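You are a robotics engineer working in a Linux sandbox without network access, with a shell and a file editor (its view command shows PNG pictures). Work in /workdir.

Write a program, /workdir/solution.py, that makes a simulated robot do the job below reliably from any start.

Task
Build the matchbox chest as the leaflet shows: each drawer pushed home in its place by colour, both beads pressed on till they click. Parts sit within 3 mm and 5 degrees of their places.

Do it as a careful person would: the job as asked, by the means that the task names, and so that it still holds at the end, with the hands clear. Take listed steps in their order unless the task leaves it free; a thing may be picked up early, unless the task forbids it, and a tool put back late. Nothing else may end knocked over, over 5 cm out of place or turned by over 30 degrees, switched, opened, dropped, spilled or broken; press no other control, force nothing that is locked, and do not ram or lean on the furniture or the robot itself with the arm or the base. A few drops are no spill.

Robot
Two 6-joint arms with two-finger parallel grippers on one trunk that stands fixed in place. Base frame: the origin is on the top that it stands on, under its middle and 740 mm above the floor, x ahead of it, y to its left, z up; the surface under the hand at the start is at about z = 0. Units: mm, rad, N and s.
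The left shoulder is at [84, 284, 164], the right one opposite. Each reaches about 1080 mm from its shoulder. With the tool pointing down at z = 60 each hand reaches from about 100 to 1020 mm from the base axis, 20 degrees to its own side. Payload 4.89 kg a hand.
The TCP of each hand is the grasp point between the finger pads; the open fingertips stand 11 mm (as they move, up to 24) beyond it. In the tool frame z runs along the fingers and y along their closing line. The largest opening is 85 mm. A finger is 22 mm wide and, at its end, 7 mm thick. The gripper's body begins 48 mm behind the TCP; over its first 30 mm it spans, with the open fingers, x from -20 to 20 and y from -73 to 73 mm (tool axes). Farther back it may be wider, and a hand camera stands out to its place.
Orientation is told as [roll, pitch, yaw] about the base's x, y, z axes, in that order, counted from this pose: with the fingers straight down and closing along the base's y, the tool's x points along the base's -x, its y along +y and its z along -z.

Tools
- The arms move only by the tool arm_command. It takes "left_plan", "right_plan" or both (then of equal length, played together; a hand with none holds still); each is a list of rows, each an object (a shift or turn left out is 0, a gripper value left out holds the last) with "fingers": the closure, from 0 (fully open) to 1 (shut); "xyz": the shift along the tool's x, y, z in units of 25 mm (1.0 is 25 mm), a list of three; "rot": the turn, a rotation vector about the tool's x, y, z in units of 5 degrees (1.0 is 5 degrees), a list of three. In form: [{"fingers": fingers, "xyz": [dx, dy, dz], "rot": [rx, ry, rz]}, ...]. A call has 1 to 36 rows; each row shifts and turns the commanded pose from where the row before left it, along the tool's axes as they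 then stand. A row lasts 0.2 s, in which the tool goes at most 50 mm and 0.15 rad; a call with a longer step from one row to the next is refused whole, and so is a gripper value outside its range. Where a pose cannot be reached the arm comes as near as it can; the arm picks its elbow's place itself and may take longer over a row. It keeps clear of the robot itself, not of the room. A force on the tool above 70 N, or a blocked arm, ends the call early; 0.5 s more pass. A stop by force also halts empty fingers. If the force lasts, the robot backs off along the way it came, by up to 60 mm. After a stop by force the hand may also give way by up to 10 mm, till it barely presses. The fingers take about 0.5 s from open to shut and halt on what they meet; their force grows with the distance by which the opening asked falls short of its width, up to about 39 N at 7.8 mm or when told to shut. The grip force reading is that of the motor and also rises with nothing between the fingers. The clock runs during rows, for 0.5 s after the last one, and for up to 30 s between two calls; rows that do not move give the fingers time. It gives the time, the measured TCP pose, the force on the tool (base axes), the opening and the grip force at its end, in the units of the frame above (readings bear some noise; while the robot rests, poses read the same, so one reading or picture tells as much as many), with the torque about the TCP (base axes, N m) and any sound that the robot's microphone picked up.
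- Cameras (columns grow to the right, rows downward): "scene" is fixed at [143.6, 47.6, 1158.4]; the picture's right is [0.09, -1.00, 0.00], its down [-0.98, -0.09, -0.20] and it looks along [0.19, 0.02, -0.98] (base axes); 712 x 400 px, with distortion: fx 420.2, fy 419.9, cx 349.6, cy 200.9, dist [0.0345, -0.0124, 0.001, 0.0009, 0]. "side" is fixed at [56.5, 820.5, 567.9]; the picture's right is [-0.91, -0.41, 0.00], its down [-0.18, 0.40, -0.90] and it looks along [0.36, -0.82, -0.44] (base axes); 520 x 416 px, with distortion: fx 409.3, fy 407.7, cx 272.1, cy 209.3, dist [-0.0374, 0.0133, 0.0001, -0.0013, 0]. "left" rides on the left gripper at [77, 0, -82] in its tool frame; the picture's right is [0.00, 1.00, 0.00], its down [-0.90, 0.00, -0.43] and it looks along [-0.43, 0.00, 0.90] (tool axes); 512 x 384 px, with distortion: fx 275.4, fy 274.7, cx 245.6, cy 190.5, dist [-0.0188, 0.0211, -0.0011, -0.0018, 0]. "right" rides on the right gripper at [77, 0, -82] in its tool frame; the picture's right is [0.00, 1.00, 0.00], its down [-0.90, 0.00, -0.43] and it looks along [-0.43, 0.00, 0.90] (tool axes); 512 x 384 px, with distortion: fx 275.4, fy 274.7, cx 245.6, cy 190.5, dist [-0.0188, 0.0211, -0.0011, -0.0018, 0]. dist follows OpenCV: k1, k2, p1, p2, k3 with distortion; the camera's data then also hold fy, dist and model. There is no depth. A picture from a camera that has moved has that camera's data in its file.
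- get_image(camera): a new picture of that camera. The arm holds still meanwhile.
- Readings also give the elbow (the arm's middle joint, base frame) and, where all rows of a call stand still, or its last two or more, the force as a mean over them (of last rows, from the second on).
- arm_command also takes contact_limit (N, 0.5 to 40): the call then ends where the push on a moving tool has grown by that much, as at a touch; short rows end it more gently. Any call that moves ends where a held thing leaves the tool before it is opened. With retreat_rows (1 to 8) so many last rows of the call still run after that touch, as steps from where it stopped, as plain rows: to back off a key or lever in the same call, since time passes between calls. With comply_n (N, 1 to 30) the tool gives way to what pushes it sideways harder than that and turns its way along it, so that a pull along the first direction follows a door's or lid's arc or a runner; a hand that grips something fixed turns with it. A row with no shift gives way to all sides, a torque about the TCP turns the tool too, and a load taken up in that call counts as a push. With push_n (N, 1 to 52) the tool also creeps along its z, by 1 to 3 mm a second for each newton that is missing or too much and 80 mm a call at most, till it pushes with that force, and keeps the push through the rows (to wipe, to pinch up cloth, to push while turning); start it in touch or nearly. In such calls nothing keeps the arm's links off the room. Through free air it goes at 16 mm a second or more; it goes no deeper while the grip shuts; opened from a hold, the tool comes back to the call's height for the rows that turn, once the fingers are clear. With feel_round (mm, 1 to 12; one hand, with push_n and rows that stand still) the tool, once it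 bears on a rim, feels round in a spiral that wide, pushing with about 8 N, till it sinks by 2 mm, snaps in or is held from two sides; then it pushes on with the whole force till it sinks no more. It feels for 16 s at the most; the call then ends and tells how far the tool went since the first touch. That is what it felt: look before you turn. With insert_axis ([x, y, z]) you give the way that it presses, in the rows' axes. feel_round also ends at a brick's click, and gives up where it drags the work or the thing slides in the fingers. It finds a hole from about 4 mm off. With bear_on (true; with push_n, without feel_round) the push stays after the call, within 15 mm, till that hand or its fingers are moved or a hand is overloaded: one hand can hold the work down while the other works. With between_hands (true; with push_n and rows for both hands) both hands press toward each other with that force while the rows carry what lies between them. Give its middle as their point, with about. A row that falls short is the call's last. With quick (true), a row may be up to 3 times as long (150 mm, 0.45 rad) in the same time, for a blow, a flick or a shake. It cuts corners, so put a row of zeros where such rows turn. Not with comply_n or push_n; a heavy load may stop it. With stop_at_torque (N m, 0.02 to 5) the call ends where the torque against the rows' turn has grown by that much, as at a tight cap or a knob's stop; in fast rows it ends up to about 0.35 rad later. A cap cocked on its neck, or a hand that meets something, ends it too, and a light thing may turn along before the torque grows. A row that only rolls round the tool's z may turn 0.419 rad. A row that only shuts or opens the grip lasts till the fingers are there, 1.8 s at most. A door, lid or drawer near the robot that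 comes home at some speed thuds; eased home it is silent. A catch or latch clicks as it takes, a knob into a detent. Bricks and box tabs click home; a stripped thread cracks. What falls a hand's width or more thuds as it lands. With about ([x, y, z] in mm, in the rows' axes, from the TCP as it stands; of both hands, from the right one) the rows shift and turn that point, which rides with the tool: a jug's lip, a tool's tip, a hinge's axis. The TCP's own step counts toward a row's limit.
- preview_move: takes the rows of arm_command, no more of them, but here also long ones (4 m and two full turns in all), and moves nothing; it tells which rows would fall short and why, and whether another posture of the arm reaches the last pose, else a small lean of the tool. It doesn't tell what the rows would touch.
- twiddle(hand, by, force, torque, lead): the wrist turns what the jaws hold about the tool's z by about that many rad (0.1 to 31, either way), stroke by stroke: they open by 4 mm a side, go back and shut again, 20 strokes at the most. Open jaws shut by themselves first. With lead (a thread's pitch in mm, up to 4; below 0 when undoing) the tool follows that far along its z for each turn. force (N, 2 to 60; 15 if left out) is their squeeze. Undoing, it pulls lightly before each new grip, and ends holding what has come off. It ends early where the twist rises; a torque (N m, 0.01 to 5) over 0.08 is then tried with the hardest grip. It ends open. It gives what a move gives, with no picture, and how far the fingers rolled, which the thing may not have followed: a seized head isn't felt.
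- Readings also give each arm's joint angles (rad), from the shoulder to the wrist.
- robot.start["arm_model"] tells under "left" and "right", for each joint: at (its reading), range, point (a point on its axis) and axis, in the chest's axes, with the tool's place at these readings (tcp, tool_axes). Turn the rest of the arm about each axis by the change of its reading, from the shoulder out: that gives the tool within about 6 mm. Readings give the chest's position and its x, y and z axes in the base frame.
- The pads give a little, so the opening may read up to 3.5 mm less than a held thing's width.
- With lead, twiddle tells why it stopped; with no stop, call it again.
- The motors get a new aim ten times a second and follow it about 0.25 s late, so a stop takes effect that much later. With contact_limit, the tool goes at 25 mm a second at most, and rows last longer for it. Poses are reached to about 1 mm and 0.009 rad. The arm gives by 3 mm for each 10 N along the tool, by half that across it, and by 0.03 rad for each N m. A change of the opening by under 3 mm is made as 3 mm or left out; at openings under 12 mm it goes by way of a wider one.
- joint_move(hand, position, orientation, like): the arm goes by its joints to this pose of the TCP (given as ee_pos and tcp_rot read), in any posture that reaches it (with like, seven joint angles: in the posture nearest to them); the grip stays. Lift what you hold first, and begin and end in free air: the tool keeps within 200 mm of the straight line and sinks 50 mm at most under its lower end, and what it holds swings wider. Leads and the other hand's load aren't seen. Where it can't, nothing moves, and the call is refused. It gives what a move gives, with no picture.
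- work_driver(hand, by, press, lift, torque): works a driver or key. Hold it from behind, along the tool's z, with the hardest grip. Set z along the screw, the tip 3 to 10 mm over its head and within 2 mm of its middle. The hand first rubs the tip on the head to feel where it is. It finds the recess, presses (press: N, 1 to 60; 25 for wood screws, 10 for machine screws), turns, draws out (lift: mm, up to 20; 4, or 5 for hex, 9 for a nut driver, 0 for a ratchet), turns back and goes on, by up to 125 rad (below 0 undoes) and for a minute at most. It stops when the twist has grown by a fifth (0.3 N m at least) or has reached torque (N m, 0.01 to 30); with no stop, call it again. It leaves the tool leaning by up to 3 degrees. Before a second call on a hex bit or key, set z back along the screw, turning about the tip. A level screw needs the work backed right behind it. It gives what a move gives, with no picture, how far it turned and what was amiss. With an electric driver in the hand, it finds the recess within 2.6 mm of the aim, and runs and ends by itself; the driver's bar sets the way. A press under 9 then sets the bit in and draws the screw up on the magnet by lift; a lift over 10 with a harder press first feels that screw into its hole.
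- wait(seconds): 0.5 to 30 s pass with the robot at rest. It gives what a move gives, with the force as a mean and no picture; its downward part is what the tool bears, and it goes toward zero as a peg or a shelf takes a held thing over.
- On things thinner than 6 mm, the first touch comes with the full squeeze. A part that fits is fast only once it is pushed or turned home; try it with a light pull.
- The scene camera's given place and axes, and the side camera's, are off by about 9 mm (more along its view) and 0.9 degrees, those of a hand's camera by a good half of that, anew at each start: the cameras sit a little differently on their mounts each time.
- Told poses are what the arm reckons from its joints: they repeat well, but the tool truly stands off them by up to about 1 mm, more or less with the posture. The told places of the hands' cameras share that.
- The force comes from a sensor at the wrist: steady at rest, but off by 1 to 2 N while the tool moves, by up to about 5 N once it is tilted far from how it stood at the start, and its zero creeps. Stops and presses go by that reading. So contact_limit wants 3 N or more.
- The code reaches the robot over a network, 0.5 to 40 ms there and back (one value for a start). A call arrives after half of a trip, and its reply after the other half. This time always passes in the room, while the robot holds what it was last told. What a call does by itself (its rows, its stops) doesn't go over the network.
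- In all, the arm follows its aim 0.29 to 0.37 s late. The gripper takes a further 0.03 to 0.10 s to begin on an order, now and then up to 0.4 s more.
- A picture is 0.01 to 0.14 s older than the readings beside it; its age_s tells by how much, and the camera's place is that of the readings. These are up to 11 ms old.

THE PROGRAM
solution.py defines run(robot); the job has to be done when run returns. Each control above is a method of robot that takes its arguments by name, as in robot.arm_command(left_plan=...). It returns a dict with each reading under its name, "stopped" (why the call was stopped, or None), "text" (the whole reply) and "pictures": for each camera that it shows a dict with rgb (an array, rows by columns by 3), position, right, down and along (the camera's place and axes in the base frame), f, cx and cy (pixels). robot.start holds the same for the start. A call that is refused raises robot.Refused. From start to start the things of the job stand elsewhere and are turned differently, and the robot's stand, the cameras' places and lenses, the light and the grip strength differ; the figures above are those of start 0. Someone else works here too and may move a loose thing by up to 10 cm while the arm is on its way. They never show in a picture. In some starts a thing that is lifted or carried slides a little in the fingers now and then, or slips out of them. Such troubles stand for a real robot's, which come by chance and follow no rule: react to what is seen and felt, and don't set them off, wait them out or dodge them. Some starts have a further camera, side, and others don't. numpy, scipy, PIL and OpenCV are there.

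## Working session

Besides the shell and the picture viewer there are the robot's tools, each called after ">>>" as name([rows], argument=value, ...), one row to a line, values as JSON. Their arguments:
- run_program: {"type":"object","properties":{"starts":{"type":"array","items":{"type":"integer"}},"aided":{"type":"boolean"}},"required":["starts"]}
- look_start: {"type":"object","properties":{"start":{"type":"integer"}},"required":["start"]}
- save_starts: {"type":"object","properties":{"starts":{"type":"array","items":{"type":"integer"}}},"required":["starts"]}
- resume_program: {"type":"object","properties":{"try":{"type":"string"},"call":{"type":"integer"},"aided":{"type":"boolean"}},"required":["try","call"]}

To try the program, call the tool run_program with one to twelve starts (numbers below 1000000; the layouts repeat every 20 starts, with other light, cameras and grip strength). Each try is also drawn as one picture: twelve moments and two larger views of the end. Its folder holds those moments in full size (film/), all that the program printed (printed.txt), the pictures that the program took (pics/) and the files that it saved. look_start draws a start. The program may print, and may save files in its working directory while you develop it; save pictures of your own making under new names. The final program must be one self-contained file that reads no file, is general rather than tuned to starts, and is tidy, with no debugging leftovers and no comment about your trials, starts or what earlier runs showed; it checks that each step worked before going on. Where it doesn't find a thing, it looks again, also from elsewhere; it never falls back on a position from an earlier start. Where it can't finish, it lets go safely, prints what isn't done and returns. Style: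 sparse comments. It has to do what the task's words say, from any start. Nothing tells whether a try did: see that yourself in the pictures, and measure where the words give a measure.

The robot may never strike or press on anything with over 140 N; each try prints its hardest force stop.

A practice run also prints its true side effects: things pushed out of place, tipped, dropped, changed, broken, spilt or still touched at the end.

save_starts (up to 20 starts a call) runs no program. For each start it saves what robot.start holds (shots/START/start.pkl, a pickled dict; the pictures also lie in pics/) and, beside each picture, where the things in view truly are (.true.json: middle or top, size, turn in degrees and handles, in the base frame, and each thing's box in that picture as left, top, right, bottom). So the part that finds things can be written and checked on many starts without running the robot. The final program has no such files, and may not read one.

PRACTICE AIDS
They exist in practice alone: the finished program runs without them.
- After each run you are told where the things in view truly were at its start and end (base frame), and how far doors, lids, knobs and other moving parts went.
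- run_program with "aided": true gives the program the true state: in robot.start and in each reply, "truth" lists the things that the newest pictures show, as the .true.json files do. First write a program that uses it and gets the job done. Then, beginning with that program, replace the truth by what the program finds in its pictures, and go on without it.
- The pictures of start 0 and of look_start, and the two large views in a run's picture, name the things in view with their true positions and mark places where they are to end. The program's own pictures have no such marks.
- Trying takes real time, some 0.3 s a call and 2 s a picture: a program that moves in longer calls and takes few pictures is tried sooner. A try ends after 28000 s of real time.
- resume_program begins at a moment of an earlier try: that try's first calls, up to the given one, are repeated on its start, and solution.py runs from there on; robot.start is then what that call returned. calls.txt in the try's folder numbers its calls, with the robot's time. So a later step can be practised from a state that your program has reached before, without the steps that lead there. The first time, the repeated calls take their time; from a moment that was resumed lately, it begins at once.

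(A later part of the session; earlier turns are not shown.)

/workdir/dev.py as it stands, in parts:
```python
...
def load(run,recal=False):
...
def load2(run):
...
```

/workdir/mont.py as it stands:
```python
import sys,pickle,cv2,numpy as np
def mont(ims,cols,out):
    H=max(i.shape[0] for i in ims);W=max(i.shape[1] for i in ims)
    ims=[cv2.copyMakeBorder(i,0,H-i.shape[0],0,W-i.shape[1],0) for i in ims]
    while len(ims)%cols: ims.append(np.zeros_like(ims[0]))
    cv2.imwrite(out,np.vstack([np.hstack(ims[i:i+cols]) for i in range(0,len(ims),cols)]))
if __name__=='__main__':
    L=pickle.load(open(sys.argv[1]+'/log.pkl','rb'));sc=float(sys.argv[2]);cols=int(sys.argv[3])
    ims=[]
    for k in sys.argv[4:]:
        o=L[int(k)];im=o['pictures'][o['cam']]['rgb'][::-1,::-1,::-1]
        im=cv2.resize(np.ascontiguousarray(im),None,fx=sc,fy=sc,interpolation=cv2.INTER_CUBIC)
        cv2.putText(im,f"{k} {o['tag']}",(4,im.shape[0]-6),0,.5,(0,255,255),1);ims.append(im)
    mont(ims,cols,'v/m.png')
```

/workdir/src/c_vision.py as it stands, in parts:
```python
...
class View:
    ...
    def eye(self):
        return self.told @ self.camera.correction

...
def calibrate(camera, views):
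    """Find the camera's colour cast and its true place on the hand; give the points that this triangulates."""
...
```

View /workdir/v/t35.png

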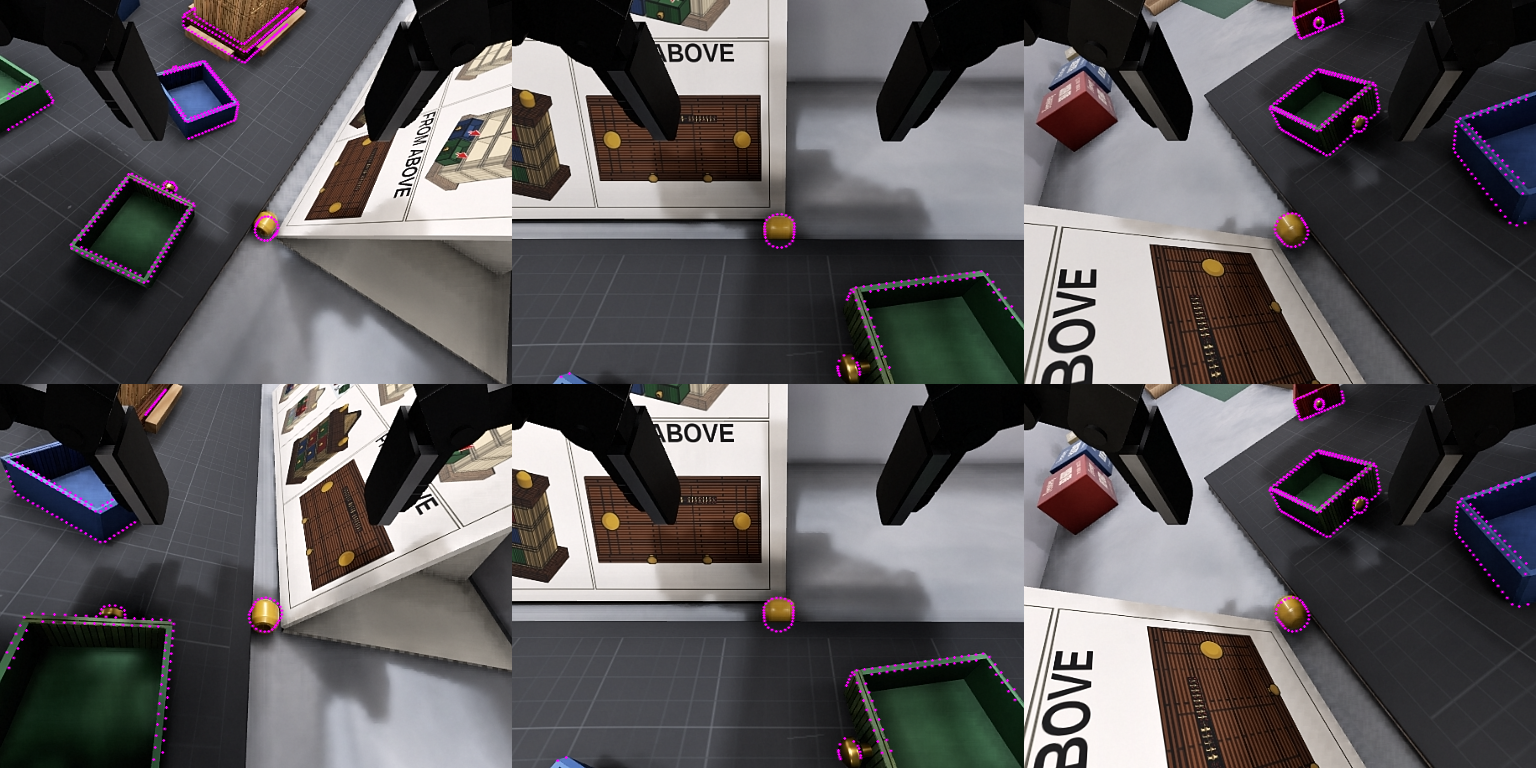

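```bash
cd /workdir; ls runs | wc -l; for f in runs/0[12]*/dbg.txt; do n=$(grep -c "DROP.*bead" $f); if [ $n -gt 0 ]; then echo "$f"; grep -A400 "DROP.*bead" $f | grep -E "DROP.*bead|found again.*bead" | head -4 | cut -c1-150; fi; done | head -120; python3 - <<'E'
import json,glob
for s in range(20):
    fs=glob.glob(f'/workdir/shots/{s}/pics/*scene*.true.json')
    if not fs: continue
    d=json.load(open(fs[0]))
    L=d if isinstance(d,list) else d.get('things',d)
    print(s,[(t['name'],t.get('middle') or t.get('centre') or t.get('top'),t.get('size')) for t in L if any(k in t['name'] for k in('leaf','plinth','card','board','mat'))])
E
```

```text
81
runs/018_start10/dbg.txt
[494 660s p119] FORCED DROP bead [295.8 -90.3 111.2] y-68 t0 0 3
[517 686s p126] found again bead [264.3 -98.7  20.2] y-90 t0
[544 728s p131] FORCED DROP bead [329.1 -90.9 123.6] y-90 t0 2 5
[567 755s p138] found again bead [ 236.  -134.7   19.9] y-90 t0
runs/018_start5/dbg.txt
[451 590s p105] FORCED DROP bead [248.7 -73.1 115.7] y-70 t0 1 4
[466 612s p109] found again bead [ 204.  -129.2   21.6] y-90 t0
[502 670s p117] FORCED DROP bead [318.9  28.2 144.3] y-82 t0 6 9
[526 699s p124] found again bead [256.8   2.   21.1] y-90 t0
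runs/018_start7/dbg.txt
[478 668s p110] FORCED DROP bead [ 187.1 -139.7  172.4] y-90 t90 1 4
[493 691s p114] found again bead [ 206.7 -139.2    8.2] y155 t180
[531 747s p122] FORCED DROP bead [ 260.6 -169.8  105.1] y-65 t0 0 3
[545 766s p126] found again bead [ 238.8 -197.3   20.6] y-90 t0
runs/021_start17/dbg.txt
[754 1045s p169] FORCED DROP bead [ 357.  -110.6  137. ] y-85 t0 3 6
[777 1073s p176] found again bead [259.5 -52.6  19.8] y-90 t0
runs/021_start3/dbg.txt
[495 668s p107] FORCED DROP bead [ 374.6 -169.9  262.1] y-8 t8 23 26
[518 698s p114] found again bead [258.7  17.6  20.1] y-90 t0
runs/021_start7/dbg.txt
[635 955s p147] FORCED DROP bead [ 260.9 -170.7  105.6] y-64 t0 0 3
[650 979s p151] found again bead [ 238.8 -197.4   20.4] y-90 t0
[687 1044s p159] found again bead [ 151.7 -163.2    8.9] y-90 t0
[801 1181s p178] FORCED DROP bead [ 151.9 -164.2  216.7] y-72 t90 2 5
runs/022_start29/dbg.txt
[334 436s p79] DROP bead [ 310.4 -123.   134.1] y-90 t0 6.0
[357 463s p86] found again bead [ 252.1 -188.4   22.6] y-90 t0
runs/023_start28/dbg.txt
[381 523s p86] DROP bead [ 197.8 -148.5   43.3] y-60 t0 11.5
[395 543s p90] found again bead [ 149.  -252.7    8.6] y-90 t0
runs/023_start32/dbg.txt
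[378 465s p76] DROP bead [263.7  39.7  43.2] y-90 t139 7.6
[393 486s p80] found again bead [266.5  36.7  21.7] y132 t139
runs/024_start43/dbg.txt
[287 378s p69] DROP bead [388.5 -62.1 150.4] y-90 t0 9.2
[310 404s p76] found again bead [ 533.4 -329.2    6.2] y-90 t0
0 [('matchbox drawer', [464.0, -279.0, 22.0], [46.0, 64.0, 20.0]), ('matchbox drawer', [439.0, -362.0, 22.0], [46.0, 64.0, 20.0]), ('matchbox drawer', [390.0, -463.0, 22.0], [46.0, 64.0, 20.0]), ('matchbox drawer', [326.0, -284.0, 22.0], [46.0, 64.0, 20.0]), ('matchbox drawer', [314.0, -362.0, 22.0], [46.0, 64.0, 20.0]), ('matchbox drawer', [286.0, -448.0, 22.0], [46.0, 64.0, 20.0]), ('chest kit leaflet', [642.0, -137.0, 133.0], [420.0, 193.0, 265.0]), ('chest plinth', [389.0, -120.0, 68.0], [148.0, 74.0, 112.0]), ('chest kit board', [374.0, -120.0, 11.0], [840.0, 300.0, 21.0])]
1 [('matchbox drawer', [476.0, -288.0, 22.0], [46.0, 64.0, 20.0]), ('matchbox drawer', [439.0, -362.0, 22.0], [46.0, 64.0, 20.0]), ('matchbox drawer', [409.0, -427.0, 22.0], [46.0, 64.0, 20.0]), ('matchbox drawer', [314.0, -270.0, 22.0], [46.0, 64.0, 20.0]), ('matchbox drawer', [315.0, -386.0, 22.0], [46.0, 64.0, 20.0]), ('matchbox drawer', [340.0, -520.0, 22.0], [46.0, 64.0, 20.0]), ('chest kit leaflet', [646.0, -113.0, 133.0], [420.0, 193.0, 265.0]), ('windmill kit board', [584.0, -120.0, 729.0], [840.0, 300.0, 38.0]), ('chest plinth', [389.0, -120.0, 68.0], [148.0, 74.0, 112.0])]
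2 [('matchbox drawer', [487.0, -244.0, 22.0], [46.0, 64.0, 20.0]), ('matchbox drawer', [442.0, -420.0, 22.0], [46.0, 64.0, 20.0]), ('matchbox drawer', [456.0, -509.0, 22.0], [46.0, 64.0, 20.0]), ('matchbox drawer', [325.0, -255.0, 22.0], [46.0, 64.0, 20.0]), ('matchbox drawer', [292.0, -337.0, 22.0], [46.0, 64.0, 20.0]), ('matchbox drawer', [253.0, -457.0, 22.0], [46.0, 64.0, 20.0]), ('chest kit leaflet', [642.0, -93.0, 133.0], [420.0, 193.0, 265.0]), ('chest plinth', [389.0, -120.0, 68.0], [148.0, 74.0, 112.0]), ('chest kit board', [374.0, -120.0, 11.0], [840.0, 300.0, 21.0])]
3 [('matchbox drawer', [422.0, -270.0, 22.0], [46.0, 64.0, 20.0]), ('matchbox drawer', [467.0, -378.0, 22.0], [46.0, 64.0, 20.0]), ('matchbox drawer', [376.0, -529.0, 22.0], [46.0, 64.0, 20.0]), ('matchbox drawer', [288.0, -234.0, 22.0], [46.0, 64.0, 20.0]), ('matchbox drawer', [314.0, -362.0, 22.0], [46.0, 64.0, 20.0]), ('matchbox drawer', [293.0, -490.0, 22.0], [46.0, 64.0, 20.0]), ('chest kit leaflet', [639.0, -120.0, 133.0], [420.0, 193.0, 265.0]), ('chest plinth', [389.0, -120.0, 68.0], [148.0, 74.0, 112.0]), ('chest kit board', [374.0, -120.0, 11.0], [840.0, 300.0, 21.0])]
4 [('matchbox drawer', [421.0, -258.0, 22.0], [46.0, 64.0, 20.0]), ('matchbox drawer', [452.0, -370.0, 22.0], [46.0, 64.0, 20.0]), ('matchbox drawer', [437.0, -530.0, 22.0], [46.0, 64.0, 20.0]), ('matchbox drawer', [290.0, -291.0, 22.0], [46.0, 64.0, 20.0]), ('matchbox drawer', [314.0, -362.0, 22.0], [46.0, 64.0, 20.0]), ('matchbox drawer', [279.0, -462.0, 22.0], [46.0, 64.0, 20.0]), ('chest kit leaflet', [646.0, -136.0, 133.0], [420.0, 193.0, 265.0]), ('chest plinth', [389.0, -120.0, 68.0], [148.0, 74.0, 112.0]), ('chest kit board', [374.0, -120.0, 11.0], [840.0, 300.0, 21.0])]
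5 [('matchbox drawer', [434.0, -160.0, 22.0], [46.0, 64.0, 20.0]), ('matchbox drawer', [418.0, -263.0, 22.0], [46.0, 64.0, 20.0]), ('matchbox drawer', [371.0, -353.0, 22.0], [46.0, 64.0, 20.0]), ('matchbox drawer', [285.0, -159.0, 22.0], [46.0, 64.0, 20.0]), ('matchbox drawer', [281.0, -267.0, 22.0], [46.0, 64.0, 20.0]), ('matchbox drawer', [254.0, -428.0, 22.0], [46.0, 64.0, 20.0]), ('chest kit leaflet', [594.0, -18.0, 133.0], [420.0, 193.0, 265.0]), ('windmill kit board', [534.0, -20.0, 729.0], [840.0, 300.0, 38.0]), ('chest plinth', [339.0, -20.0, 68.0], [148.0, 74.0, 112.0])]
6 [('matchbox drawer', [428.0, -226.0, 22.0], [46.0, 64.0, 20.0]), ('matchbox drawer', [341.0, -379.0, 22.0], [46.0, 64.0, 20.0]), ('matchbox drawer', [389.0, -454.0, 22.0], [46.0, 64.0, 20.0]), ('matchbox drawer', [257.0, -188.0, 22.0], [46.0, 64.0, 20.0]), ('matchbox drawer', [237.0, -289.0, 22.0], [46.0, 64.0, 20.0]), ('matchbox drawer', [228.0, -489.0, 22.0], [46.0, 64.0, 20.0]), ('chest kit leaflet', [598.0, -137.0, 133.0], [420.0, 193.0, 265.0]), ('chest plinth', [339.0, -120.0, 68.0], [148.0, 74.0, 112.0]), ('chest kit board', [324.0, -120.0, 11.0], [840.0, 300.0, 21.0])]
7 [('matchbox drawer', [447.0, -238.0, 22.0], [46.0, 64.0, 20.0]), ('matchbox drawer', [439.0, -312.0, 22.0], [46.0, 64.0, 20.0]), ('matchbox drawer', [464.0, -423.0, 22.0], [46.0, 64.0, 20.0]), ('matchbox drawer', [314.0, -220.0, 22.0], [46.0, 64.0, 20.0]), ('matchbox drawer', [302.0, -312.0, 22.0], [46.0, 64.0, 20.0]), ('matchbox drawer', [301.0, -465.0, 22.0], [46.0, 64.0, 20.0]), ('chest kit leaflet', [637.0, -58.0, 133.0], [420.0, 193.0, 265.0]), ('chest plinth', [389.0, -70.0, 68.0], [148.0, 74.0, 112.0]), ('chest kit board', [374.0, -70.0, 11.0], [840.0, 300.0, 21.0])]
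8 [('matchbox drawer', [403.0, -229.0, 22.0], [46.0, 64.0, 20.0]), ('matchbox drawer', [439.0, -312.0, 22.0], [46.0, 64.0, 20.0]), ('matchbox drawer', [375.0, -444.0, 22.0], [46.0, 64.0, 20.0]), ('matchbox drawer', [314.0, -220.0, 22.0], [46.0, 64.0, 20.0]), ('matchbox drawer', [314.0, -312.0, 22.0], [46.0, 64.0, 20.0]), ('matchbox drawer', [292.0, -411.0, 22.0], [46.0, 64.0, 20.0]), ('chest kit leaflet', [641.0, -54.0, 133.0], [420.0, 193.0, 265.0]), ('chest plinth', [389.0, -70.0, 68.0], [148.0, 74.0, 112.0]), ('chest kit board', [374.0, -70.0, 11.0], [840.0, 300.0, 21.0])]
9 [('matchbox drawer', [487.0, -274.0, 22.0], [46.0, 64.0, 20.0]), ('matchbox drawer', [451.0, -397.0, 22.0], [46.0, 64.0, 20.0]), ('matchbox drawer', [435.0, -520.0, 22.0], [46.0, 64.0, 20.0]), ('matchbox drawer', [280.0, -237.0, 22.0], [46.0, 64.0, 20.0]), ('matchbox drawer', [319.0, -414.0, 22.0], [46.0, 64.0, 20.0]), ('matchbox drawer', [319.0, -506.0, 22.0], [46.0, 64.0, 20.0]), ('chest kit leaflet', [644.0, -106.0, 133.0], [420.0, 193.0, 265.0]), ('chest plinth', [389.0, -120.0, 68.0], [148.0, 74.0, 112.0]), ('chest kit board', [374.0, -120.0, 11.0], [840.0, 300.0, 21.0])]
10 [('matchbox drawer', [448.0, -257.0, 22.0], [46.0, 64.0, 20.0]), ('matchbox drawer', [439.0, -362.0, 22.0], [46.0, 64.0, 20.0]), ('matchbox drawer', [439.0, -481.0, 22.0], [46.0, 64.0, 20.0]), ('matchbox drawer', [332.0, -289.0, 22.0], [46.0, 64.0, 20.0]), ('matchbox drawer', [314.0, -362.0, 22.0], [46.0, 64.0, 20.0]), ('matchbox drawer', [335.0, -553.0, 18.0], [46.0, 64.0, 20.0]), ('chest kit leaflet', [645.0, -134.0, 133.0], [420.0, 193.0, 265.0]), ('chest plinth', [389.0, -120.0, 68.0], [148.0, 74.0, 112.0]), ('windmill kit board', [584.0, -120.0, 729.0], [840.0, 300.0, 38.0])]
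11 [('matchbox drawer', [485.0, -242.0, 22.0], [46.0, 64.0, 20.0]), ('matchbox drawer', [428.0, -396.0, 22.0], [46.0, 64.0, 20.0]), ('matchbox drawer', [438.0, -490.0, 22.0], [46.0, 64.0, 20.0]), ('matchbox drawer', [315.0, -260.0, 22.0], [46.0, 64.0, 20.0]), ('matchbox drawer', [314.0, -362.0, 22.0], [46.0, 64.0, 20.0]), ('matchbox drawer', [314.0, -454.0, 22.0], [46.0, 64.0, 20.0]), ('chest kit leaflet', [644.0, -135.0, 133.0], [420.0, 193.0, 265.0]), ('chest plinth', [389.0, -120.0, 68.0], [148.0, 74.0, 112.0]), ('chest kit board', [374.0, -120.0, 11.0], [840.0, 300.0, 21.0])]
12 [('matchbox drawer', [390.0, -260.0, 22.0], [46.0, 64.0, 20.0]), ('matchbox drawer', [389.0, -362.0, 22.0], [46.0, 64.0, 20.0]), ('matchbox drawer', [425.0, -497.0, 22.0], [46.0, 64.0, 20.0]), ('matchbox drawer', [249.0, -245.0, 22.0], [46.0, 64.0, 20.0]), ('matchbox drawer', [269.0, -340.0, 22.0], [46.0, 64.0, 20.0]), ('matchbox drawer', [272.0, -529.0, 22.0], [46.0, 64.0, 20.0]), ('chest kit leaflet', [589.0, -120.0, 133.0], [420.0, 193.0, 265.0]), ('chest plinth', [339.0, -120.0, 68.0], [148.0, 74.0, 112.0]), ('chest kit board', [324.0, -120.0, 11.0], [840.0, 300.0, 21.0])]
13 [('matchbox drawer', [396.0, -294.0, 22.0], [46.0, 64.0, 20.0]), ('matchbox drawer', [439.0, -362.0, 22.0], [46.0, 64.0, 20.0]), ('matchbox drawer', [468.0, -503.0, 22.0], [46.0, 64.0, 20.0]), ('matchbox drawer', [301.0, -286.0, 22.0], [46.0, 64.0, 20.0]), ('matchbox drawer', [314.0, -362.0, 22.0], [46.0, 64.0, 20.0]), ('matchbox drawer', [303.0, -493.0, 22.0], [46.0, 64.0, 20.0]), ('chest kit leaflet', [642.0, -146.0, 133.0], [420.0, 193.0, 265.0]), ('chest plinth', [389.0, -120.0, 68.0], [148.0, 74.0, 112.0]), ('chest kit board', [374.0, -120.0, 11.0], [840.0, 300.0, 21.0])]
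14 [('matchbox drawer', [471.0, -291.0, 22.0], [46.0, 64.0, 20.0]), ('matchbox drawer', [439.0, -362.0, 22.0], [46.0, 64.0, 20.0]), ('matchbox drawer', [439.0, -454.0, 22.0], [46.0, 64.0, 20.0]), ('matchbox drawer', [290.0, -223.0, 22.0], [46.0, 64.0, 20.0]), ('matchbox drawer', [309.0, -334.0, 22.0], [46.0, 64.0, 20.0]), ('matchbox drawer', [250.0, -493.0, 22.0], [46.0, 64.0, 20.0]), ('chest kit leaflet', [639.0, -123.0, 133.0], [420.0, 193.0, 265.0]), ('chest plinth', [389.0, -120.0, 68.0], [148.0, 74.0, 112.0]), ('chest kit board', [374.0, -120.0, 11.0], [840.0, 300.0, 21.0])]
15 [('matchbox drawer', [473.0, -210.0, 22.0], [46.0, 64.0, 20.0]), ('matchbox drawer', [414.0, -349.0, 22.0], [46.0, 64.0, 20.0]), ('matchbox drawer', [439.0, -454.0, 22.0], [46.0, 64.0, 20.0]), ('matchbox drawer', [326.0, -257.0, 22.0], [46.0, 64.0, 20.0]), ('matchbox drawer', [280.0, -373.0, 22.0], [46.0, 64.0, 20.0]), ('matchbox drawer', [325.0, -493.0, 22.0], [46.0, 64.0, 20.0]), ('chest kit leaflet', [643.0, -181.0, 133.0], [420.0, 193.0, 265.0]), ('chest plinth', [389.0, -120.0, 68.0], [148.0, 74.0, 112.0]), ('chest kit board', [374.0, -120.0, 11.0], [840.0, 300.0, 21.0])]
16 [('matchbox drawer', [452.0, -296.0, 22.0], [46.0, 64.0, 20.0]), ('matchbox drawer', [465.0, -382.0, 22.0], [46.0, 64.0, 20.0]), ('matchbox drawer', [339.0, -437.0, 22.0], [46.0, 64.0, 20.0]), ('matchbox drawer', [314.0, -270.0, 22.0], [46.0, 64.0, 20.0]), ('matchbox drawer', [314.0, -362.0, 22.0], [46.0, 64.0, 20.0]), ('matchbox drawer', [293.0, -530.0, 22.0], [46.0, 64.0, 20.0]), ('chest kit leaflet', [639.0, -120.0, 133.0], [420.0, 193.0, 265.0]), ('chest plinth', [389.0, -120.0, 68.0], [148.0, 74.0, 112.0]), ('chest kit board', [374.0, -120.0, 11.0], [840.0, 300.0, 21.0])]
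17 [('matchbox drawer', [384.0, -194.0, 22.0], [46.0, 64.0, 20.0]), ('matchbox drawer', [402.0, -305.0, 22.0], [46.0, 64.0, 20.0]), ('matchbox drawer', [395.0, -430.0, 22.0], [46.0, 64.0, 20.0]), ('matchbox drawer', [277.0, -175.0, 22.0], [46.0, 64.0, 20.0]), ('matchbox drawer', [233.0, -266.0, 22.0], [46.0, 64.0, 20.0]), ('matchbox drawer', [289.0, -402.0, 22.0], [46.0, 64.0, 20.0]), ('chest kit leaflet', [646.0, -26.0, 133.0], [420.0, 193.0, 265.0]), ('chest plinth', [389.0, -70.0, 68.0], [148.0, 74.0, 112.0]), ('chest kit board', [374.0, -70.0, 11.0], [840.0, 300.0, 21.0])]
18 [('matchbox drawer', [481.0, -233.0, 22.0], [46.0, 64.0, 20.0]), ('matchbox drawer', [421.0, -385.0, 22.0], [46.0, 64.0, 20.0]), ('matchbox drawer', [446.0, -484.0, 22.0], [46.0, 64.0, 20.0]), ('matchbox drawer', [313.0, -253.0, 22.0], [46.0, 64.0, 20.0]), ('matchbox drawer', [314.0, -362.0, 22.0], [46.0, 64.0, 20.0]), ('matchbox drawer', [280.0, -463.0, 22.0], [46.0, 64.0, 20.0]), ('chest kit leaflet', [646.0, -9.0, 133.0], [420.0, 193.0, 265.0]), ('chest plinth', [389.0, -120.0, 68.0], [148.0, 74.0, 112.0]), ('chest kit board', [374.0, -120.0, 11.0], [840.0, 300.0, 21.0])]
19 [('matchbox drawer', [442.0, -190.0, 22.0], [46.0, 64.0, 20.0]), ('matchbox drawer', [376.0, -319.0, 22.0], [46.0, 64.0, 20.0]), ('matchbox drawer', [373.0, -416.0, 22.0], [46.0, 64.0, 20.0]), ('matchbox drawer', [275.0, -193.0, 22.0], [46.0, 64.0, 20.0]), ('matchbox drawer', [264.0, -355.0, 22.0], [46.0, 64.0, 20.0]), ('matchbox drawer', [273.0, -478.0, 22.0], [46.0, 64.0, 20.0]), ('chest kit leaflet', [598.0, -87.0, 133.0], [420.0, 193.0, 265.0]), ('chest plinth', [339.0, -70.0, 68.0], [148.0, 74.0, 112.0]), ('chest kit board', [324.0, -70.0, 11.0], [840.0, 300.0, 21.0])]
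```

```bash
cd /workdir; cat src/a_geo.py; sed -n '/^def calibrate/,/^def plan_view/p' src/c_vision.py; cat src/z_dev.py rs.py
```

```text
"""Build the matchbox chest: three storeys, top, beads, crest, then the drawers by colour.

Units are mm and degrees. A pose is a 4 x 4 matrix in the base frame. Every part has the axes
that it takes in the finished chest: x to the back, y to the left, z up, origin under its middle.
"""
from collections import Counter, namedtuple
from contextlib import suppress
from functools import lru_cache
from itertools import combinations, islice, product
from types import SimpleNamespace

import cv2
import numpy as np
from scipy.optimize import least_squares, linprog
from scipy.spatial import ConvexHull, KDTree
from scipy.spatial.transform import Rotation


# ---------------------------------------------------------------- poses and solids

DOWN = np.diag([-1.0, 1.0, -1.0])
inv = np.linalg.inv
norm = np.linalg.norm


def pose(p=(0, 0, 0), R=None):
    T = np.eye(4)
    T[:3, 3] = p
    if R is not None:
        T[:3, :3] = R
    return T


def shift(x=0.0, y=0.0, z=0.0):
    return pose((x, y, z))


def turn(axis, angle):
    return pose(R=Rotation.from_euler(axis, angle, degrees=True).as_matrix())


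def twist(x):
    """Pose from a shift and a rotation vector."""
    return pose(x[:3], Rotation.from_rotvec(x[3:], degrees=True).as_matrix())


def apply(T, points):
    return np.asarray(points, float) @ T[:3, :3].T + T[:3, 3]


def tool_pose(p, yaw, lean=0.0, roll=0.0):
    """Fingers down, camera on the -x side; lean tips the hand towards its camera."""
    return pose(p, Rotation.from_euler("ZXY", [yaw, roll, -lean], degrees=True).as_matrix() @ DOWN)


def tool_angles(T):
    yaw, roll, lean = Rotation.from_matrix(T[:3, :3] @ DOWN).as_euler("ZXY", degrees=True)
    return np.array([yaw, -lean, roll])


def turn_between(A, B):
    """Rotation vector (rad, in A's axes) that takes A to B."""
    return Rotation.from_matrix(A[:3, :3].T @ B[:3, :3]).as_rotvec()


def gap(A, B):
    return norm(A[:3, 3] - B[:3, 3]), np.degrees(norm(turn_between(A, B)))


def alike(A, B, distance, angle):
    return np.less(gap(A, B), (distance, angle)).all()


def heading(T):
    return np.degrees(np.arctan2(T[1, 0] - T[0, 1], T[0, 0] + T[1, 1]))


def wrap(angle):
    return (angle + 180) % 360 - 180


def along(a, b, step):
    n = max(1, int(round(norm(b - a) / step)))
    return a + np.outer((np.arange(n) + 0.5) / n, b - a)


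class Solid:
    """Convex hull of some points, with its planes and its edges."""

    def __init__(self, points):
        points = np.asarray(points, float)
        hull = ConvexHull(points)
        self.corners = points[hull.vertices]
        self.planes = np.unique(hull.equations.round(6), axis=0)
        self.edges = []
        for i, neighbours in enumerate(hull.neighbors):
            for k, j in enumerate(neighbours):
                first, second = hull.equations[[i, j], :3]
                if i < j and first @ second < 0.9999:
                    self.edges.append((*points[np.delete(hull.simplices[i], k)], first, second))
        self.facets = points[hull.simplices]

    def distance(self, points):
        """Lower bound of the distance, negative inside."""
        return (points @ self.planes[:, :3].T + self.planes[:, 3]).max(-1)

    def hides(self, points, eye, margin):
        depth = points @ self.planes[:, :3].T + self.planes[:, 3] - margin
        rate = (eye - points) @ self.planes[:, :3].T + 1e-9
        enter = np.where(rate < 0, -depth / rate, 0).max(1)
        leave = np.where(rate > 0, -depth / rate, 1).min(1)
        return enter < leave

    def skin(self, step):
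        """Points about step apart all over the surface."""
        points = []
        for a, b, c in self.facets:
            n = int(2 * max(norm(b - a), norm(c - a), norm(c - b)) / step) + 1
            i, j = np.triu_indices(n + 1)
            points.append(a + np.outer(i / n, b - a) + np.outer(1 - j / n, c - a))
        points = np.vstack(points)
        _, first = np.unique(np.floor(points / step), axis=0, return_index=True)
        return np.vstack([self.corners, points[first]])


def box(x, y, z):
    """Each side is a half width or a (from, to) pair."""
    return Solid(list(product(*[(-s, s) if np.isscalar(s) else s for s in (x, y, z)])))


def lathe(profile, y=0.0, n=16):
    angles = np.arange(n) * 2 * np.pi / n
    return Solid([(r * np.cos(a), y + r * np.sin(a), z) for r, z in profile for a in angles])


def tip_length(opening):
    """How far the fingertips stand beyond the TCP."""
    return np.interp(opening, [0, 21, 42, 53, 64, 75, 85], [24.2, 24.3, 22.5, 20.6, 18.1, 14.9, 11.2])


@lru_cache(None)
def finger_solids(opening):
    half, tip = opening / 2, tip_length(opening)
    solids = [Solid([(a * x, b * y, z) for a in (-1, 1) for b in (-1, 1)
                     for x, y, z in ((15, 16, -48), (20, 24, -60), (20, 24, -101))])]
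    for s in (-1, 1):
        outlines = (
            (11, [(half, tip), (half + 7, tip), (half, tip - 38), (half + 7, tip - 38)]),
            (8, [(half + 7, tip - 5), (half + 12, tip - 6), (half + 14, tip - 38), (half + 7, tip - 38)]),
            (14, [(half + 1, tip - 37), (half + 15, tip - 37), (half + 34, tip - 46), (half + 34, tip - 58),
                  (half + 3, tip - 58)]),
            (20, [(half + 1, tip - 43), (half + 15, tip - 40), (half + 18, tip - 50), (5, -66), (5, -90), (30, -90)]),
            (15, [(half + 20, tip - 46), (half + 34, tip - 46), (half / 3 + 58, -92), (30, -92)]),
        )
        solids += [Solid([(x, s * y, z) for x in (-w, w) for y, z in outline]) for w, outline in outlines]
    return solids


@lru_cache(None)
def hand_skin(opening):
    outline = ((62, -90), (89, -79), (102, -103), (76, -117), (38, -126))
    camera = Solid([(x, y, z) for y in (-17, 17) for x, z in outline])
    bulk = [camera, box((-55, -28), 20, (-118, -82)), lathe([(39, -101), (39, -190)]), lathe([(55, -190), (55, -300)])]
    fingers = [solid.skin(5) for solid in finger_solids(opening)]
    return np.vstack(fingers + [solid.skin(step) for solid, step in zip(bulk, (6, 8, 12, 20))])
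def calibrate(camera, views):
    """Find the camera's colour cast and its true place on the hand; give the points that this triangulates."""
    pixels = np.vstack([cv2.blur(v.rgb, (3, 3))[130::4, ::4].reshape(-1, 3) for v in views]).astype(np.float32)
    pixels = pixels[pixels.mean(1) > 35]
    camera.cast = np.median(pixels / pixels.mean(1, keepdims=True), 0)

    sift = cv2.SIFT_create(3000, contrastThreshold=0.012, enable_precise_upscale=True)
    features = []
    for view in views:
        free = cv2.resize(view.open_sky(), view.rgb.shape[1::-1]) > 0.99
        keys, descriptors = sift.detectAndCompute(cv2.cvtColor(view.rgb, cv2.COLOR_RGB2GRAY), free.astype(np.uint8))
        features.append((view.rays([k.pt for k in keys]), descriptors, [k.size for k in keys]))
    pairs = []
    for i, j in combinations(range(len(views)), 2):
        for m, n in cv2.BFMatcher().knnMatch(features[i][1], features[j][1], k=2):
            if m.distance < 0.75 * n.distance and features[i][2][m.queryIdx] < 8:
                pairs.append((i, j, *features[i][0][m.queryIdx], *features[j][0][m.trainIdx]))
    pairs = np.array(pairs)
    told = np.array([v.told for v in views])

    def triangulate(x, pairs):
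        """x: the camera's correction, then each view's own small error."""
        A, B = (told @ [twist(x[:6] + own * LEEWAY) for own in x[6:].reshape(-1, 6)])[pairs[:, :2].T.astype(int)]
        a, b = (np.einsum("nij,nj->ni", C[:, :3, :3], ray) for C, ray in ((A, pairs[:, 2:5]), (B, pairs[:, 5:])))
        base, across = B[:, :3, 3] - A[:, :3, 3], np.cross(a, b)
        slopes = [np.einsum("nji,nj->ni", C[:, :3, :2], np.cross(base, ray)) for C, ray in ((A, b), (B, a))]
        miss = views[0].focal[0] * (across * base).sum(1) / norm(np.hstack(slopes), axis=1)
        depth = (np.cross(base, b) * across).sum(1) / (across * across).sum(1)
        return miss, A[:, :3, 3] + a * depth[:, None], depth

    x = np.zeros(6 + 6 * len(views))
    for limit, scale, prior in ((20, 5, 1e4), (15, 3, 1e4), (8, 2, 1e4), *((5, s, 1) for s in np.geomspace(2, 0.4, 6))):
        miss, points, depth = triangulate(x, pairs)
        good = (abs(miss) < limit) & (depth > 100) & (points[:, 2] > -60) & (points[:, 2] < 300)
        miss, points = miss[good], points[good]
        J = np.stack([triangulate(x + step, pairs[good])[0] - miss for step in 0.01 * np.eye(len(x))], 1) / 0.01
        weight = 1 / (1 + (miss / scale) ** 2) ** 2
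        stiffness = np.where(np.arange(len(x)) < 6, 1e-3, prior)
        x -= np.linalg.solve(J.T @ (J * weight[:, None]) + np.diag(stiffness), J.T @ (weight * miss) + stiffness * x)
    camera.correction = twist(x[:6])
    return points[abs(miss) < 0.5]


def in_sight(part, T, view, others, points, pieces):
    """Which of these points of the part lie in the picture with nothing before them."""
    shape, eye = part.shape, apply(inv(T), view.eye[:3, 3])
    seen = view.project(apply(T, points))[1]
    for k, solid in enumerate(shape.solids if len(shape.solids) > 1 else ()):
        seen &= (pieces == k) | ~solid.hides(points, eye, 0.7)
    return seen & ~view.hidden(apply(T, points), others) if seen.any() else seen


def visible_edges(part, T, view, others):
    """The edge points worth measuring in this view, and the way from each to its darker side."""
    shape = part.shape
    sight = apply(inv(T), view.eye[:3, 3]) - shape.point
    sight /= norm(sight, axis=1, keepdims=True)
    swap = (shape.second @ T[2, :3] > shape.first @ T[2, :3])[:, None]
    upper, lower = np.where(swap, shape.second, shape.first), np.where(swap, shape.first, shape.second)
    a, b = (sight * upper).sum(1), (sight * lower).sum(1)
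    outline = (a * b < 0) & (~shape.sharp | (np.maximum(a, b) > 0.28))
    crease = shape.sharp & (upper @ T[2, :3] > 0.6) & (a > 0.28) & (b > 0)
    side_on = abs((sight * shape.tangent).sum(1)) < 0.95
    chosen = np.flatnonzero(np.where(shape.hole, a > 0.3, outline | crease) & side_on)
    chosen = chosen[in_sight(part, T, view, others, shape.point[chosen], shape.piece[chosen])]
    for other in others if part.placed else ():
        if other.placed and other.shape in (STOREY, TOP):
            chosen = chosen[other.shape.solids[0].distance(apply(inv(other.T) @ T, shape.point[chosen])) > 1.5]
    return chosen, np.where(crease[:, None], lower - upper, shape.outward)[chosen]


def measure_edges(part, T, view, chosen, outward, reach):
    """For each edge point: pixels to the edge seen, its contrast, and pixels per mm of a shift."""
    shape = part.shape
    points = apply(T, shape.point[chosen])
    pixels = view.project(points)[0]
    slope = np.stack([view.project(points + 0.1 * axis)[0] - pixels for axis in (X, Y, Z)], -1) * 10
    tangent = np.einsum("nij,nj->ni", slope, shape.tangent[chosen] @ T[:3, :3].T)
    tangent /= norm(tangent, axis=1, keepdims=True)
    normal = tangent[:, ::-1] * (1, -1)
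    gradient = np.einsum("ni,nij->nj", normal, slope)
    sign = np.sign((gradient * (outward @ T[:3, :3].T)).sum(1))[:, None]
    normal, gradient = normal * sign, gradient * sign

    span = int(2 * max(2.0, reach * np.median(norm(gradient, axis=1))))
    steps = np.arange(-span - 8, span + 9) / 2
    lines = [pixels[:, None] + steps[:, None] * normal[:, None] + side * tangent[:, None] for side in (-1.2, 0, 1.2)]
    strength = np.zeros(lines[0].shape[:2], np.float32)
    for k in np.unique(shape.piece[chosen]):
        rows = shape.piece[chosen] == k
        strength[rows] = sum(sample(view.signal(shape.colours[k] or part.colour), line[rows]) for line in lines) / 3
    mean = cv2.blur(strength, (5, 1))
    inside, outside = mean[:, 5:-11], mean[:, 11:-5]
    contrast = (inside - outside) / (inside + outside + 35)
    best = (contrast * (1 - 0.5 * (steps[8:-8] / steps[-9]) ** 2)).argmax(1)
    rows = np.arange(len(chosen))[:, None]

    profile = sum(sample(view.rgb, line).astype(np.float32) for line in lines)[rows, best[:, None] + np.arange(17)]
    jump = profile[:, 2:6].mean(1) - profile[:, 11:15].mean(1)
    fall = np.maximum(np.einsum("nkc,nc->nk", profile[:, 2:-4] - profile[:, 4:-2], jump), 0)
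    fall = np.maximum(fall - 0.5 * fall.max(1, keepdims=True), 0) + 1e-6
    offset = steps[8 + best] + fall @ np.arange(-5, 6) / 2 / fall.sum(1)
    return offset, contrast[rows[:, 0], best], gradient


def fit(part, T, views, others, reaches, give, riders=()):
    """Move the part from T, by about `give` (its own axes), till its edges lie on those in the views.

    Riders move with it and count as well. Gives the pose and the share of the edges that were found.
    """
    anchor, middle, share = T, shift(*part.shape.middle), 0.0
    members = [(part, shift())] + [(rider, inv(part.T) @ rider.T) for rider in riders]
    stiffness = np.diag(1 / np.array(give, float) ** 2)
    for reach in reaches:
        found = []
        for view, (member, place) in product(views, members):
            chosen, outward = visible_edges(member, T @ place, view, [other for other in others if other is not member])
            if len(chosen) > 4:
                offset, contrast, gradient = measure_edges(member, T @ place, view, chosen, outward, reach)
                gradient = gradient @ T[:3, :3]
                lever = np.radians(np.cross(apply(place, member.shape.point[chosen]) - part.shape.middle, gradient))
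                found.append(np.c_[offset, ramp(contrast, 0.1, 0.35), gradient, lever])
        if sum(map(len, found)) < 15:
            return T, 0.0
        found = np.vstack(found)
        offset, trust, J = found[:, 0], found[:, 1], found[:, 2:]
        moved = inv(anchor @ middle) @ T @ middle
        moved = np.r_[moved[:3, 3], np.degrees(turn_between(np.eye(4), moved))]
        step = np.zeros(6)
        for scale in np.geomspace(max(1.0, reach * np.median(norm(J[:, :3], axis=1))), max(0.5, reach / 5), 6):
            weight = trust / (1 + ((offset - J @ step) / scale) ** 2) / max(1.0, scale) ** 2 / 2
            step = np.linalg.solve(J.T @ (J * weight[:, None]) + stiffness, J.T @ (weight * offset) - stiffness @ moved)
        T = T @ middle @ twist(step) @ inv(middle)
        share = np.mean(trust * np.exp(-((offset - J @ step) / 1.2) ** 2))
    return T, share


def cues_in_sight(part, T, view, others):
    cues, piece = part.shape.cues, len(part.shape.solids) - 1
    sight = apply(inv(T), view.eye[:3, 3]) - cues[:, :3]
    facing = (sight * cues[:, 6:9]).sum(1) >= 0.45 * norm(sight, axis=1) * norm(cues[:, 6:9], axis=1)
    dark, light = (in_sight(part, T, view, others, points, piece) for points in (cues[:, :3], cues[:, 3:6]))
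    return cues[facing & dark & light]


def evidence(part, T, views, others=()):
    """From -1 to 1: do the views show the part this way round? 0 where they can't tell."""
    votes = [np.zeros(6)]
    for view in views:
        seen = cues_in_sight(part, T, view, others)
        if len(seen):
            signal = view.signal(part.shape.colours[-1] or part.colour)
            dark, light = sample(signal, view.project(apply(T, [seen[:, :3], seen[:, 3:6]]))[0]) + 10
            votes.append(seen[:, 9] * (2 * ramp(dark / light, 0.75, 0.45) - 1))
    return np.concatenate(votes).mean()


def bore_seen(centre, axes, views, others):
    """For each way that a bead's axis may point, how plainly the views show the dark bore at its foot."""
    across = np.cross(axes, (0.01, 0.02, 1))
    across /= norm(across, axis=1, keepdims=True)
    disc = RING[:, :1] * across[:, None] + RING[:, 1:2] * np.cross(axes, across)[:, None]
    mouths, votes = centre - 8 * axes, np.zeros(len(axes))
    for view in views:
        red, sight = view.rgb[..., 0].astype(np.float32) + 1, centre - view.eye[:3, 3]
        dark, light = (sample(red, view.project(mouths[:, None] + r * disc)[0]) for r in (1.6, 4.9))
        facing = ramp(axes @ sight / norm(sight), 0.2, 0.4) * ~view.hidden(mouths, others)
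        votes += facing * ramp(dark.mean(1) / np.percentile(light, 25, axis=1), 0.9, 0.4)
    return votes


def fit_bead(part, T, views, others):
    """A bead's outline tells where it lies, its bore how it is tipped; with no bore in sight it stands upright."""
    upright = shift(*apply(T, BEAD.middle) - BEAD.middle)
    T, share = fit(part, upright, views, others, (7, 3, 1.5), (5, 5, 5, 0.01, 0.01, 0.01))
    centre, turns = apply(T, BEAD.middle), np.vstack(BEAD.rests[1:])
    votes = bore_seen(centre, turns[:, :3, 2], views, others)
    dbg('bore', round(votes.max(), 2))  #DEV
    if votes.max() < 0.45:
        return T, share
    tipped = shift(*centre) @ turns[votes.argmax()] @ shift(*-BEAD.middle)
    T, tipped_share = fit(part, tipped, views, others, (3, 1.5), (3, 3, 3, 0.01, 0.01, 0.01))
    return T, max(share, tipped_share)


def plan_view(colour, views, cells):


import pickle, traceback, time, os
DEV = dict(log=[], calls=0, truth={}, b=None, t=0, lines=[])
def dbg(*a):
    out = []
    for x in a:
        if isinstance(x, Part):
            if x.T is None: x = f'{x.name} None'
            else:
                c = apply(x.T, (x.shape.corners.min(0) + x.shape.corners.max(0)) / 2)
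                x = f"{x.name} {c.round(1)} y{wrap(heading(x.T) - 90):.0f} t{np.degrees(np.arccos(np.clip(x.T[2, 2], -1, 1))):.0f}"
        out.append(str(x).replace('np.float64', '').replace('\n', ' / '))
    DEV['lines'].append(f"[{DEV['calls']} {DEV['t']:.0f}s p{len(DEV['log'])}] " + ' '.join(out))
class Spy:
    def __init__(s, r): s.r = r; s.start = r.start; s.Refused = r.Refused
    def __getattr__(s, name):
        def call(**k):
            o = getattr(s.r, name)(**k); DEV['calls'] += 1; DEV['t'] = o.get('time_s', DEV['t'])
            for l in o['text'].split('\n'):
                if l.startswith('heard'): dbg('HEARD', l[:120])
            if o.get('stopped') and 'as much as was asked' not in o['stopped']: dbg('STOPPED', o['stopped'][:160])
            if name == 'get_image':
                b = DEV['b']; arm = [a for a in b.arms if a.side == k['camera']][0]
                p = dict(o['pictures'][arm.side]); p['rgb'] = cv2.imencode('.webp', p['rgb'], [cv2.IMWRITE_WEBP_QUALITY, 101])[1]
                DEV['log'].append(dict(pic=p, cam=arm.side, T=arm.T, opening=arm.width + 2 if arm.held else arm.opening, held=b.world.loose.index(arm.held) if arm.held else None,
                    parts=[(None if q.T is None else q.T.copy(), q.placed) for q in [b.world.plinth] + b.world.loose], truth=o.get('truth'), call=DEV['calls']))
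            return o
        return call
RESUME = None
def checkpoint(b, seat):
    DEV['step'] = DEV.get('step', -1) + 1
    if RESUME and DEV['step'] < RESUME['step']: return True
    dbg('=====', DEV['step'], seat.name); w = b.world
    DEV.setdefault('checks', {})[DEV['step']] = dict(step=DEV['step'], call=DEV['calls'], cams=[(a.camera.correction, a.camera.cast) for a in b.arms], board=w.board, leaflet=w.leaflet,
        parts=[(q.T, q.placed, q.tumbled) for q in [w.plinth] + w.loose], seats=[w.loose.index(s.part) if s.part else None for s in b.seats])
_survey = Builder.survey
def _resume(b):
    if not RESUME: return _survey(b)
    w = b.world
    for a, (c, k) in zip(b.arms, RESUME['cams']): a.camera.correction, a.camera.cast = c, k
    w.plinth.T = RESUME['board']; w.lay_out(np.zeros((0, 3))); w.leaflet = RESUME['leaflet']
    for q, x in zip([w.plinth] + w.loose, RESUME['parts']): q.T, q.placed, q.tumbled = x
    for s, i in zip(b.seats, RESUME['seats']): s.part, s.done = None if i is None else w.loose[i], i is not None
    b.arm = max(b.arms, key=lambda a: gap(a.T, a.home)[0])
Builder.survey = _resume
_init = Builder.__init__
def _new(s, r): _init(s, r); DEV['b'] = s
Builder.__init__ = _new
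_run = run
def run(robot):
    t0 = time.process_time()
    try: _run(Spy(robot))
    except Exception: dbg('CRASH', traceback.format_exc()[-900:]); print(DEV['lines'][-1][-200:])
    dbg('cpu', round(time.process_time() - t0))
    open('dbg.txt', 'w').write('\n'.join(DEV['lines']) + '\n')
    pickle.dump(DEV.get('checks'), open('checks.pkl', 'wb'))
    pickle.dump(dict(log=DEV['log'], cams={a.side: (a.camera.correction, a.camera.cast) for a in DEV['b'].arms}), open('log.pkl', 'wb'))
import pickle,sys,glob,os
run=sorted(glob.glob(f'/workdir/runs/{sys.argv[1]}*'))[0];c=pickle.load(open(run+'/checks.pkl','rb'))[int(sys.argv[2])]
os.system('./mk.sh');open('solution.py','a').write(f"\nRESUME = pickle.loads({pickle.dumps(c)!r})\n"+(open(sys.argv[3]).read() if len(sys.argv)>3 else ''));print(os.path.basename(run),'call',c['call'])
```

```bash
cd /workdir; cat > t36.py <<'E'
from dev import *
import json
out={}
for run in sorted(glob.glob('/workdir/runs/02[34]_start*')):
    s=int(run.split('start')[1]);V,c=load2(run)
    first=[v for v in V[:30] if all(T is None for T,_ in v.o['parts'])]
    cl=[]
    for side in('right','left'):
        vs=[v for v in first if v.side==side];c[side].correction=np.eye(4);cl.append(calibrate(c[side],vs))
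    cloud=np.vstack(cl);ck=pickle.load(open(run+'/checks.pkl','rb'))[0];L=ck['leaflet']
    d=json.load(open(glob.glob(f'/workdir/shots/{s%20}/pics/*scene*.true.json')[0]));d=d if isinstance(d,list) else d['things']
    t=[t for t in d if 'leaflet' in t['name']][0];ty=(t.get('middle') or t.get('centre'))[1]
    on=cloud[(abs(cloud@L[:3]+L[3])<3)&(cloud[:,2]>25)&(cloud[:,2]<260)]
    y=np.sort(on[:,1]-ty)
    print(s,len(on),y[[0,2,5,10]].round(),y[[-11,-6,-3,-1]].round(),'foot',round((-L[3]-L[1]*ty)/L[0]-ck['board'][0,3],1),'yaw',round(np.degrees(L[1]/L[0]),1),round(-L[2]/L[0],2),'cy',round(ty-ck['board'][1,3]),flush=True)
    out[s]=(cloud,ck['board'],ty)
pickle.dump(out,open('x/clouds.pkl','wb'))
E
OMP_NUM_THREADS=1 timeout 570 python3 t36.py
```

```text
28 1849 [-195. -193. -189. -187.] [176. 178. 179. 197.] foot 153.2 yaw 0.8 0.58 cy 16
30 1379 [-193. -185. -151. -139.] [184. 184. 184. 198.] foot 157.7 yaw -1.7 0.57 cy -14
31 1506 [-190. -134. -134. -125.] [182. 194. 194. 199.] foot 155.2 yaw 0.5 0.57 cy -14
32 2515 [-198. -194. -189. -187.] [196. 198. 198. 198.] foot 149.9 yaw 0.1 0.58 cy 0
33 1742 [-185. -150. -142. -133.] [183. 186. 197. 197.] foot 154.2 yaw -1.4 0.58 cy -26
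34 1686 [-187. -186. -179. -164.] [194. 194. 195. 195.] foot 151.5 yaw 0.8 0.58 cy -3
35 1940 [-186. -140. -117. -113.] [187. 196. 197. 199.] foot 156.7 yaw -1.5 0.58 cy -61
36 1898 [-194. -186. -180. -164.] [192. 196. 196. 197.] foot 150.6 yaw 0.1 0.58 cy 0
37 728 [-198. -194. -194. -193.] [149. 152. 162. 167.] foot 157.8 yaw 0.7 0.57 cy 44
38 1351 [-196. -192. -191. -190.] [155. 177. 182. 197.] foot 157.4 yaw -0.8 0.58 cy 110
39 2420 [-194. -194. -192. -186.] [182. 195. 196. 199.] foot 158.6 yaw -0.9 0.58 cy -17
41 1070 [-193. -185. -184. -154.] [183. 183. 183. 195.] foot 158.2 yaw -1.1 0.58 cy 7
38 1254 [-199. -192. -191. -188.] [163. 177. 182. 182.] foot 157.5 yaw -0.9 0.57 cy 110
40 1742 [-194. -193. -165. -156.] [182. 194. 196. 202.] foot 154.7 yaw -0.5 0.58 cy -17
42 1238 [-195. -195. -180. -145.] [177. 177. 196. 197.] foot 153.9 yaw 0.1 0.58 cy 27
43 1304 [-189. -187. -173. -156.] [181. 184. 195. 196.] foot 150.9 yaw 0.1 0.58 cy 0
44 1753 [-196. -175. -157. -142.] [193. 194. 194. 194.] foot 158.6 yaw 2.0 0.58 cy -16
45 2040 [-193. -193. -193. -192.] [176. 182. 196. 198.] foot 155.5 yaw -0.9 0.58 cy 2
46 2175 [-194. -188. -174. -162.] [195. 195. 197. 198.] foot 159.3 yaw 0.9 0.58 cy -17
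47 1295 [-194. -194. -194. -191.] [163. 171. 176. 178.] foot 148.2 yaw -0.5 0.58 cy 12
48 1806 [-197. -197. -197. -195.] [175. 178. 179. 195.] foot 153.4 yaw 1.0 0.58 cy 17
49 1662 [-197. -196. -189. -176.] [178. 192. 193. 195.] foot 156.1 yaw 1.6 0.58 cy 14
50 1348 [-194. -191. -178. -154.] [185. 197. 198. 202.] foot 157.4 yaw -1.5 0.57 cy -14
51 1936 [-195. -188. -173. -156.] [181. 181. 195. 195.] foot 155.4 yaw 0.5 0.58 cy -15
```

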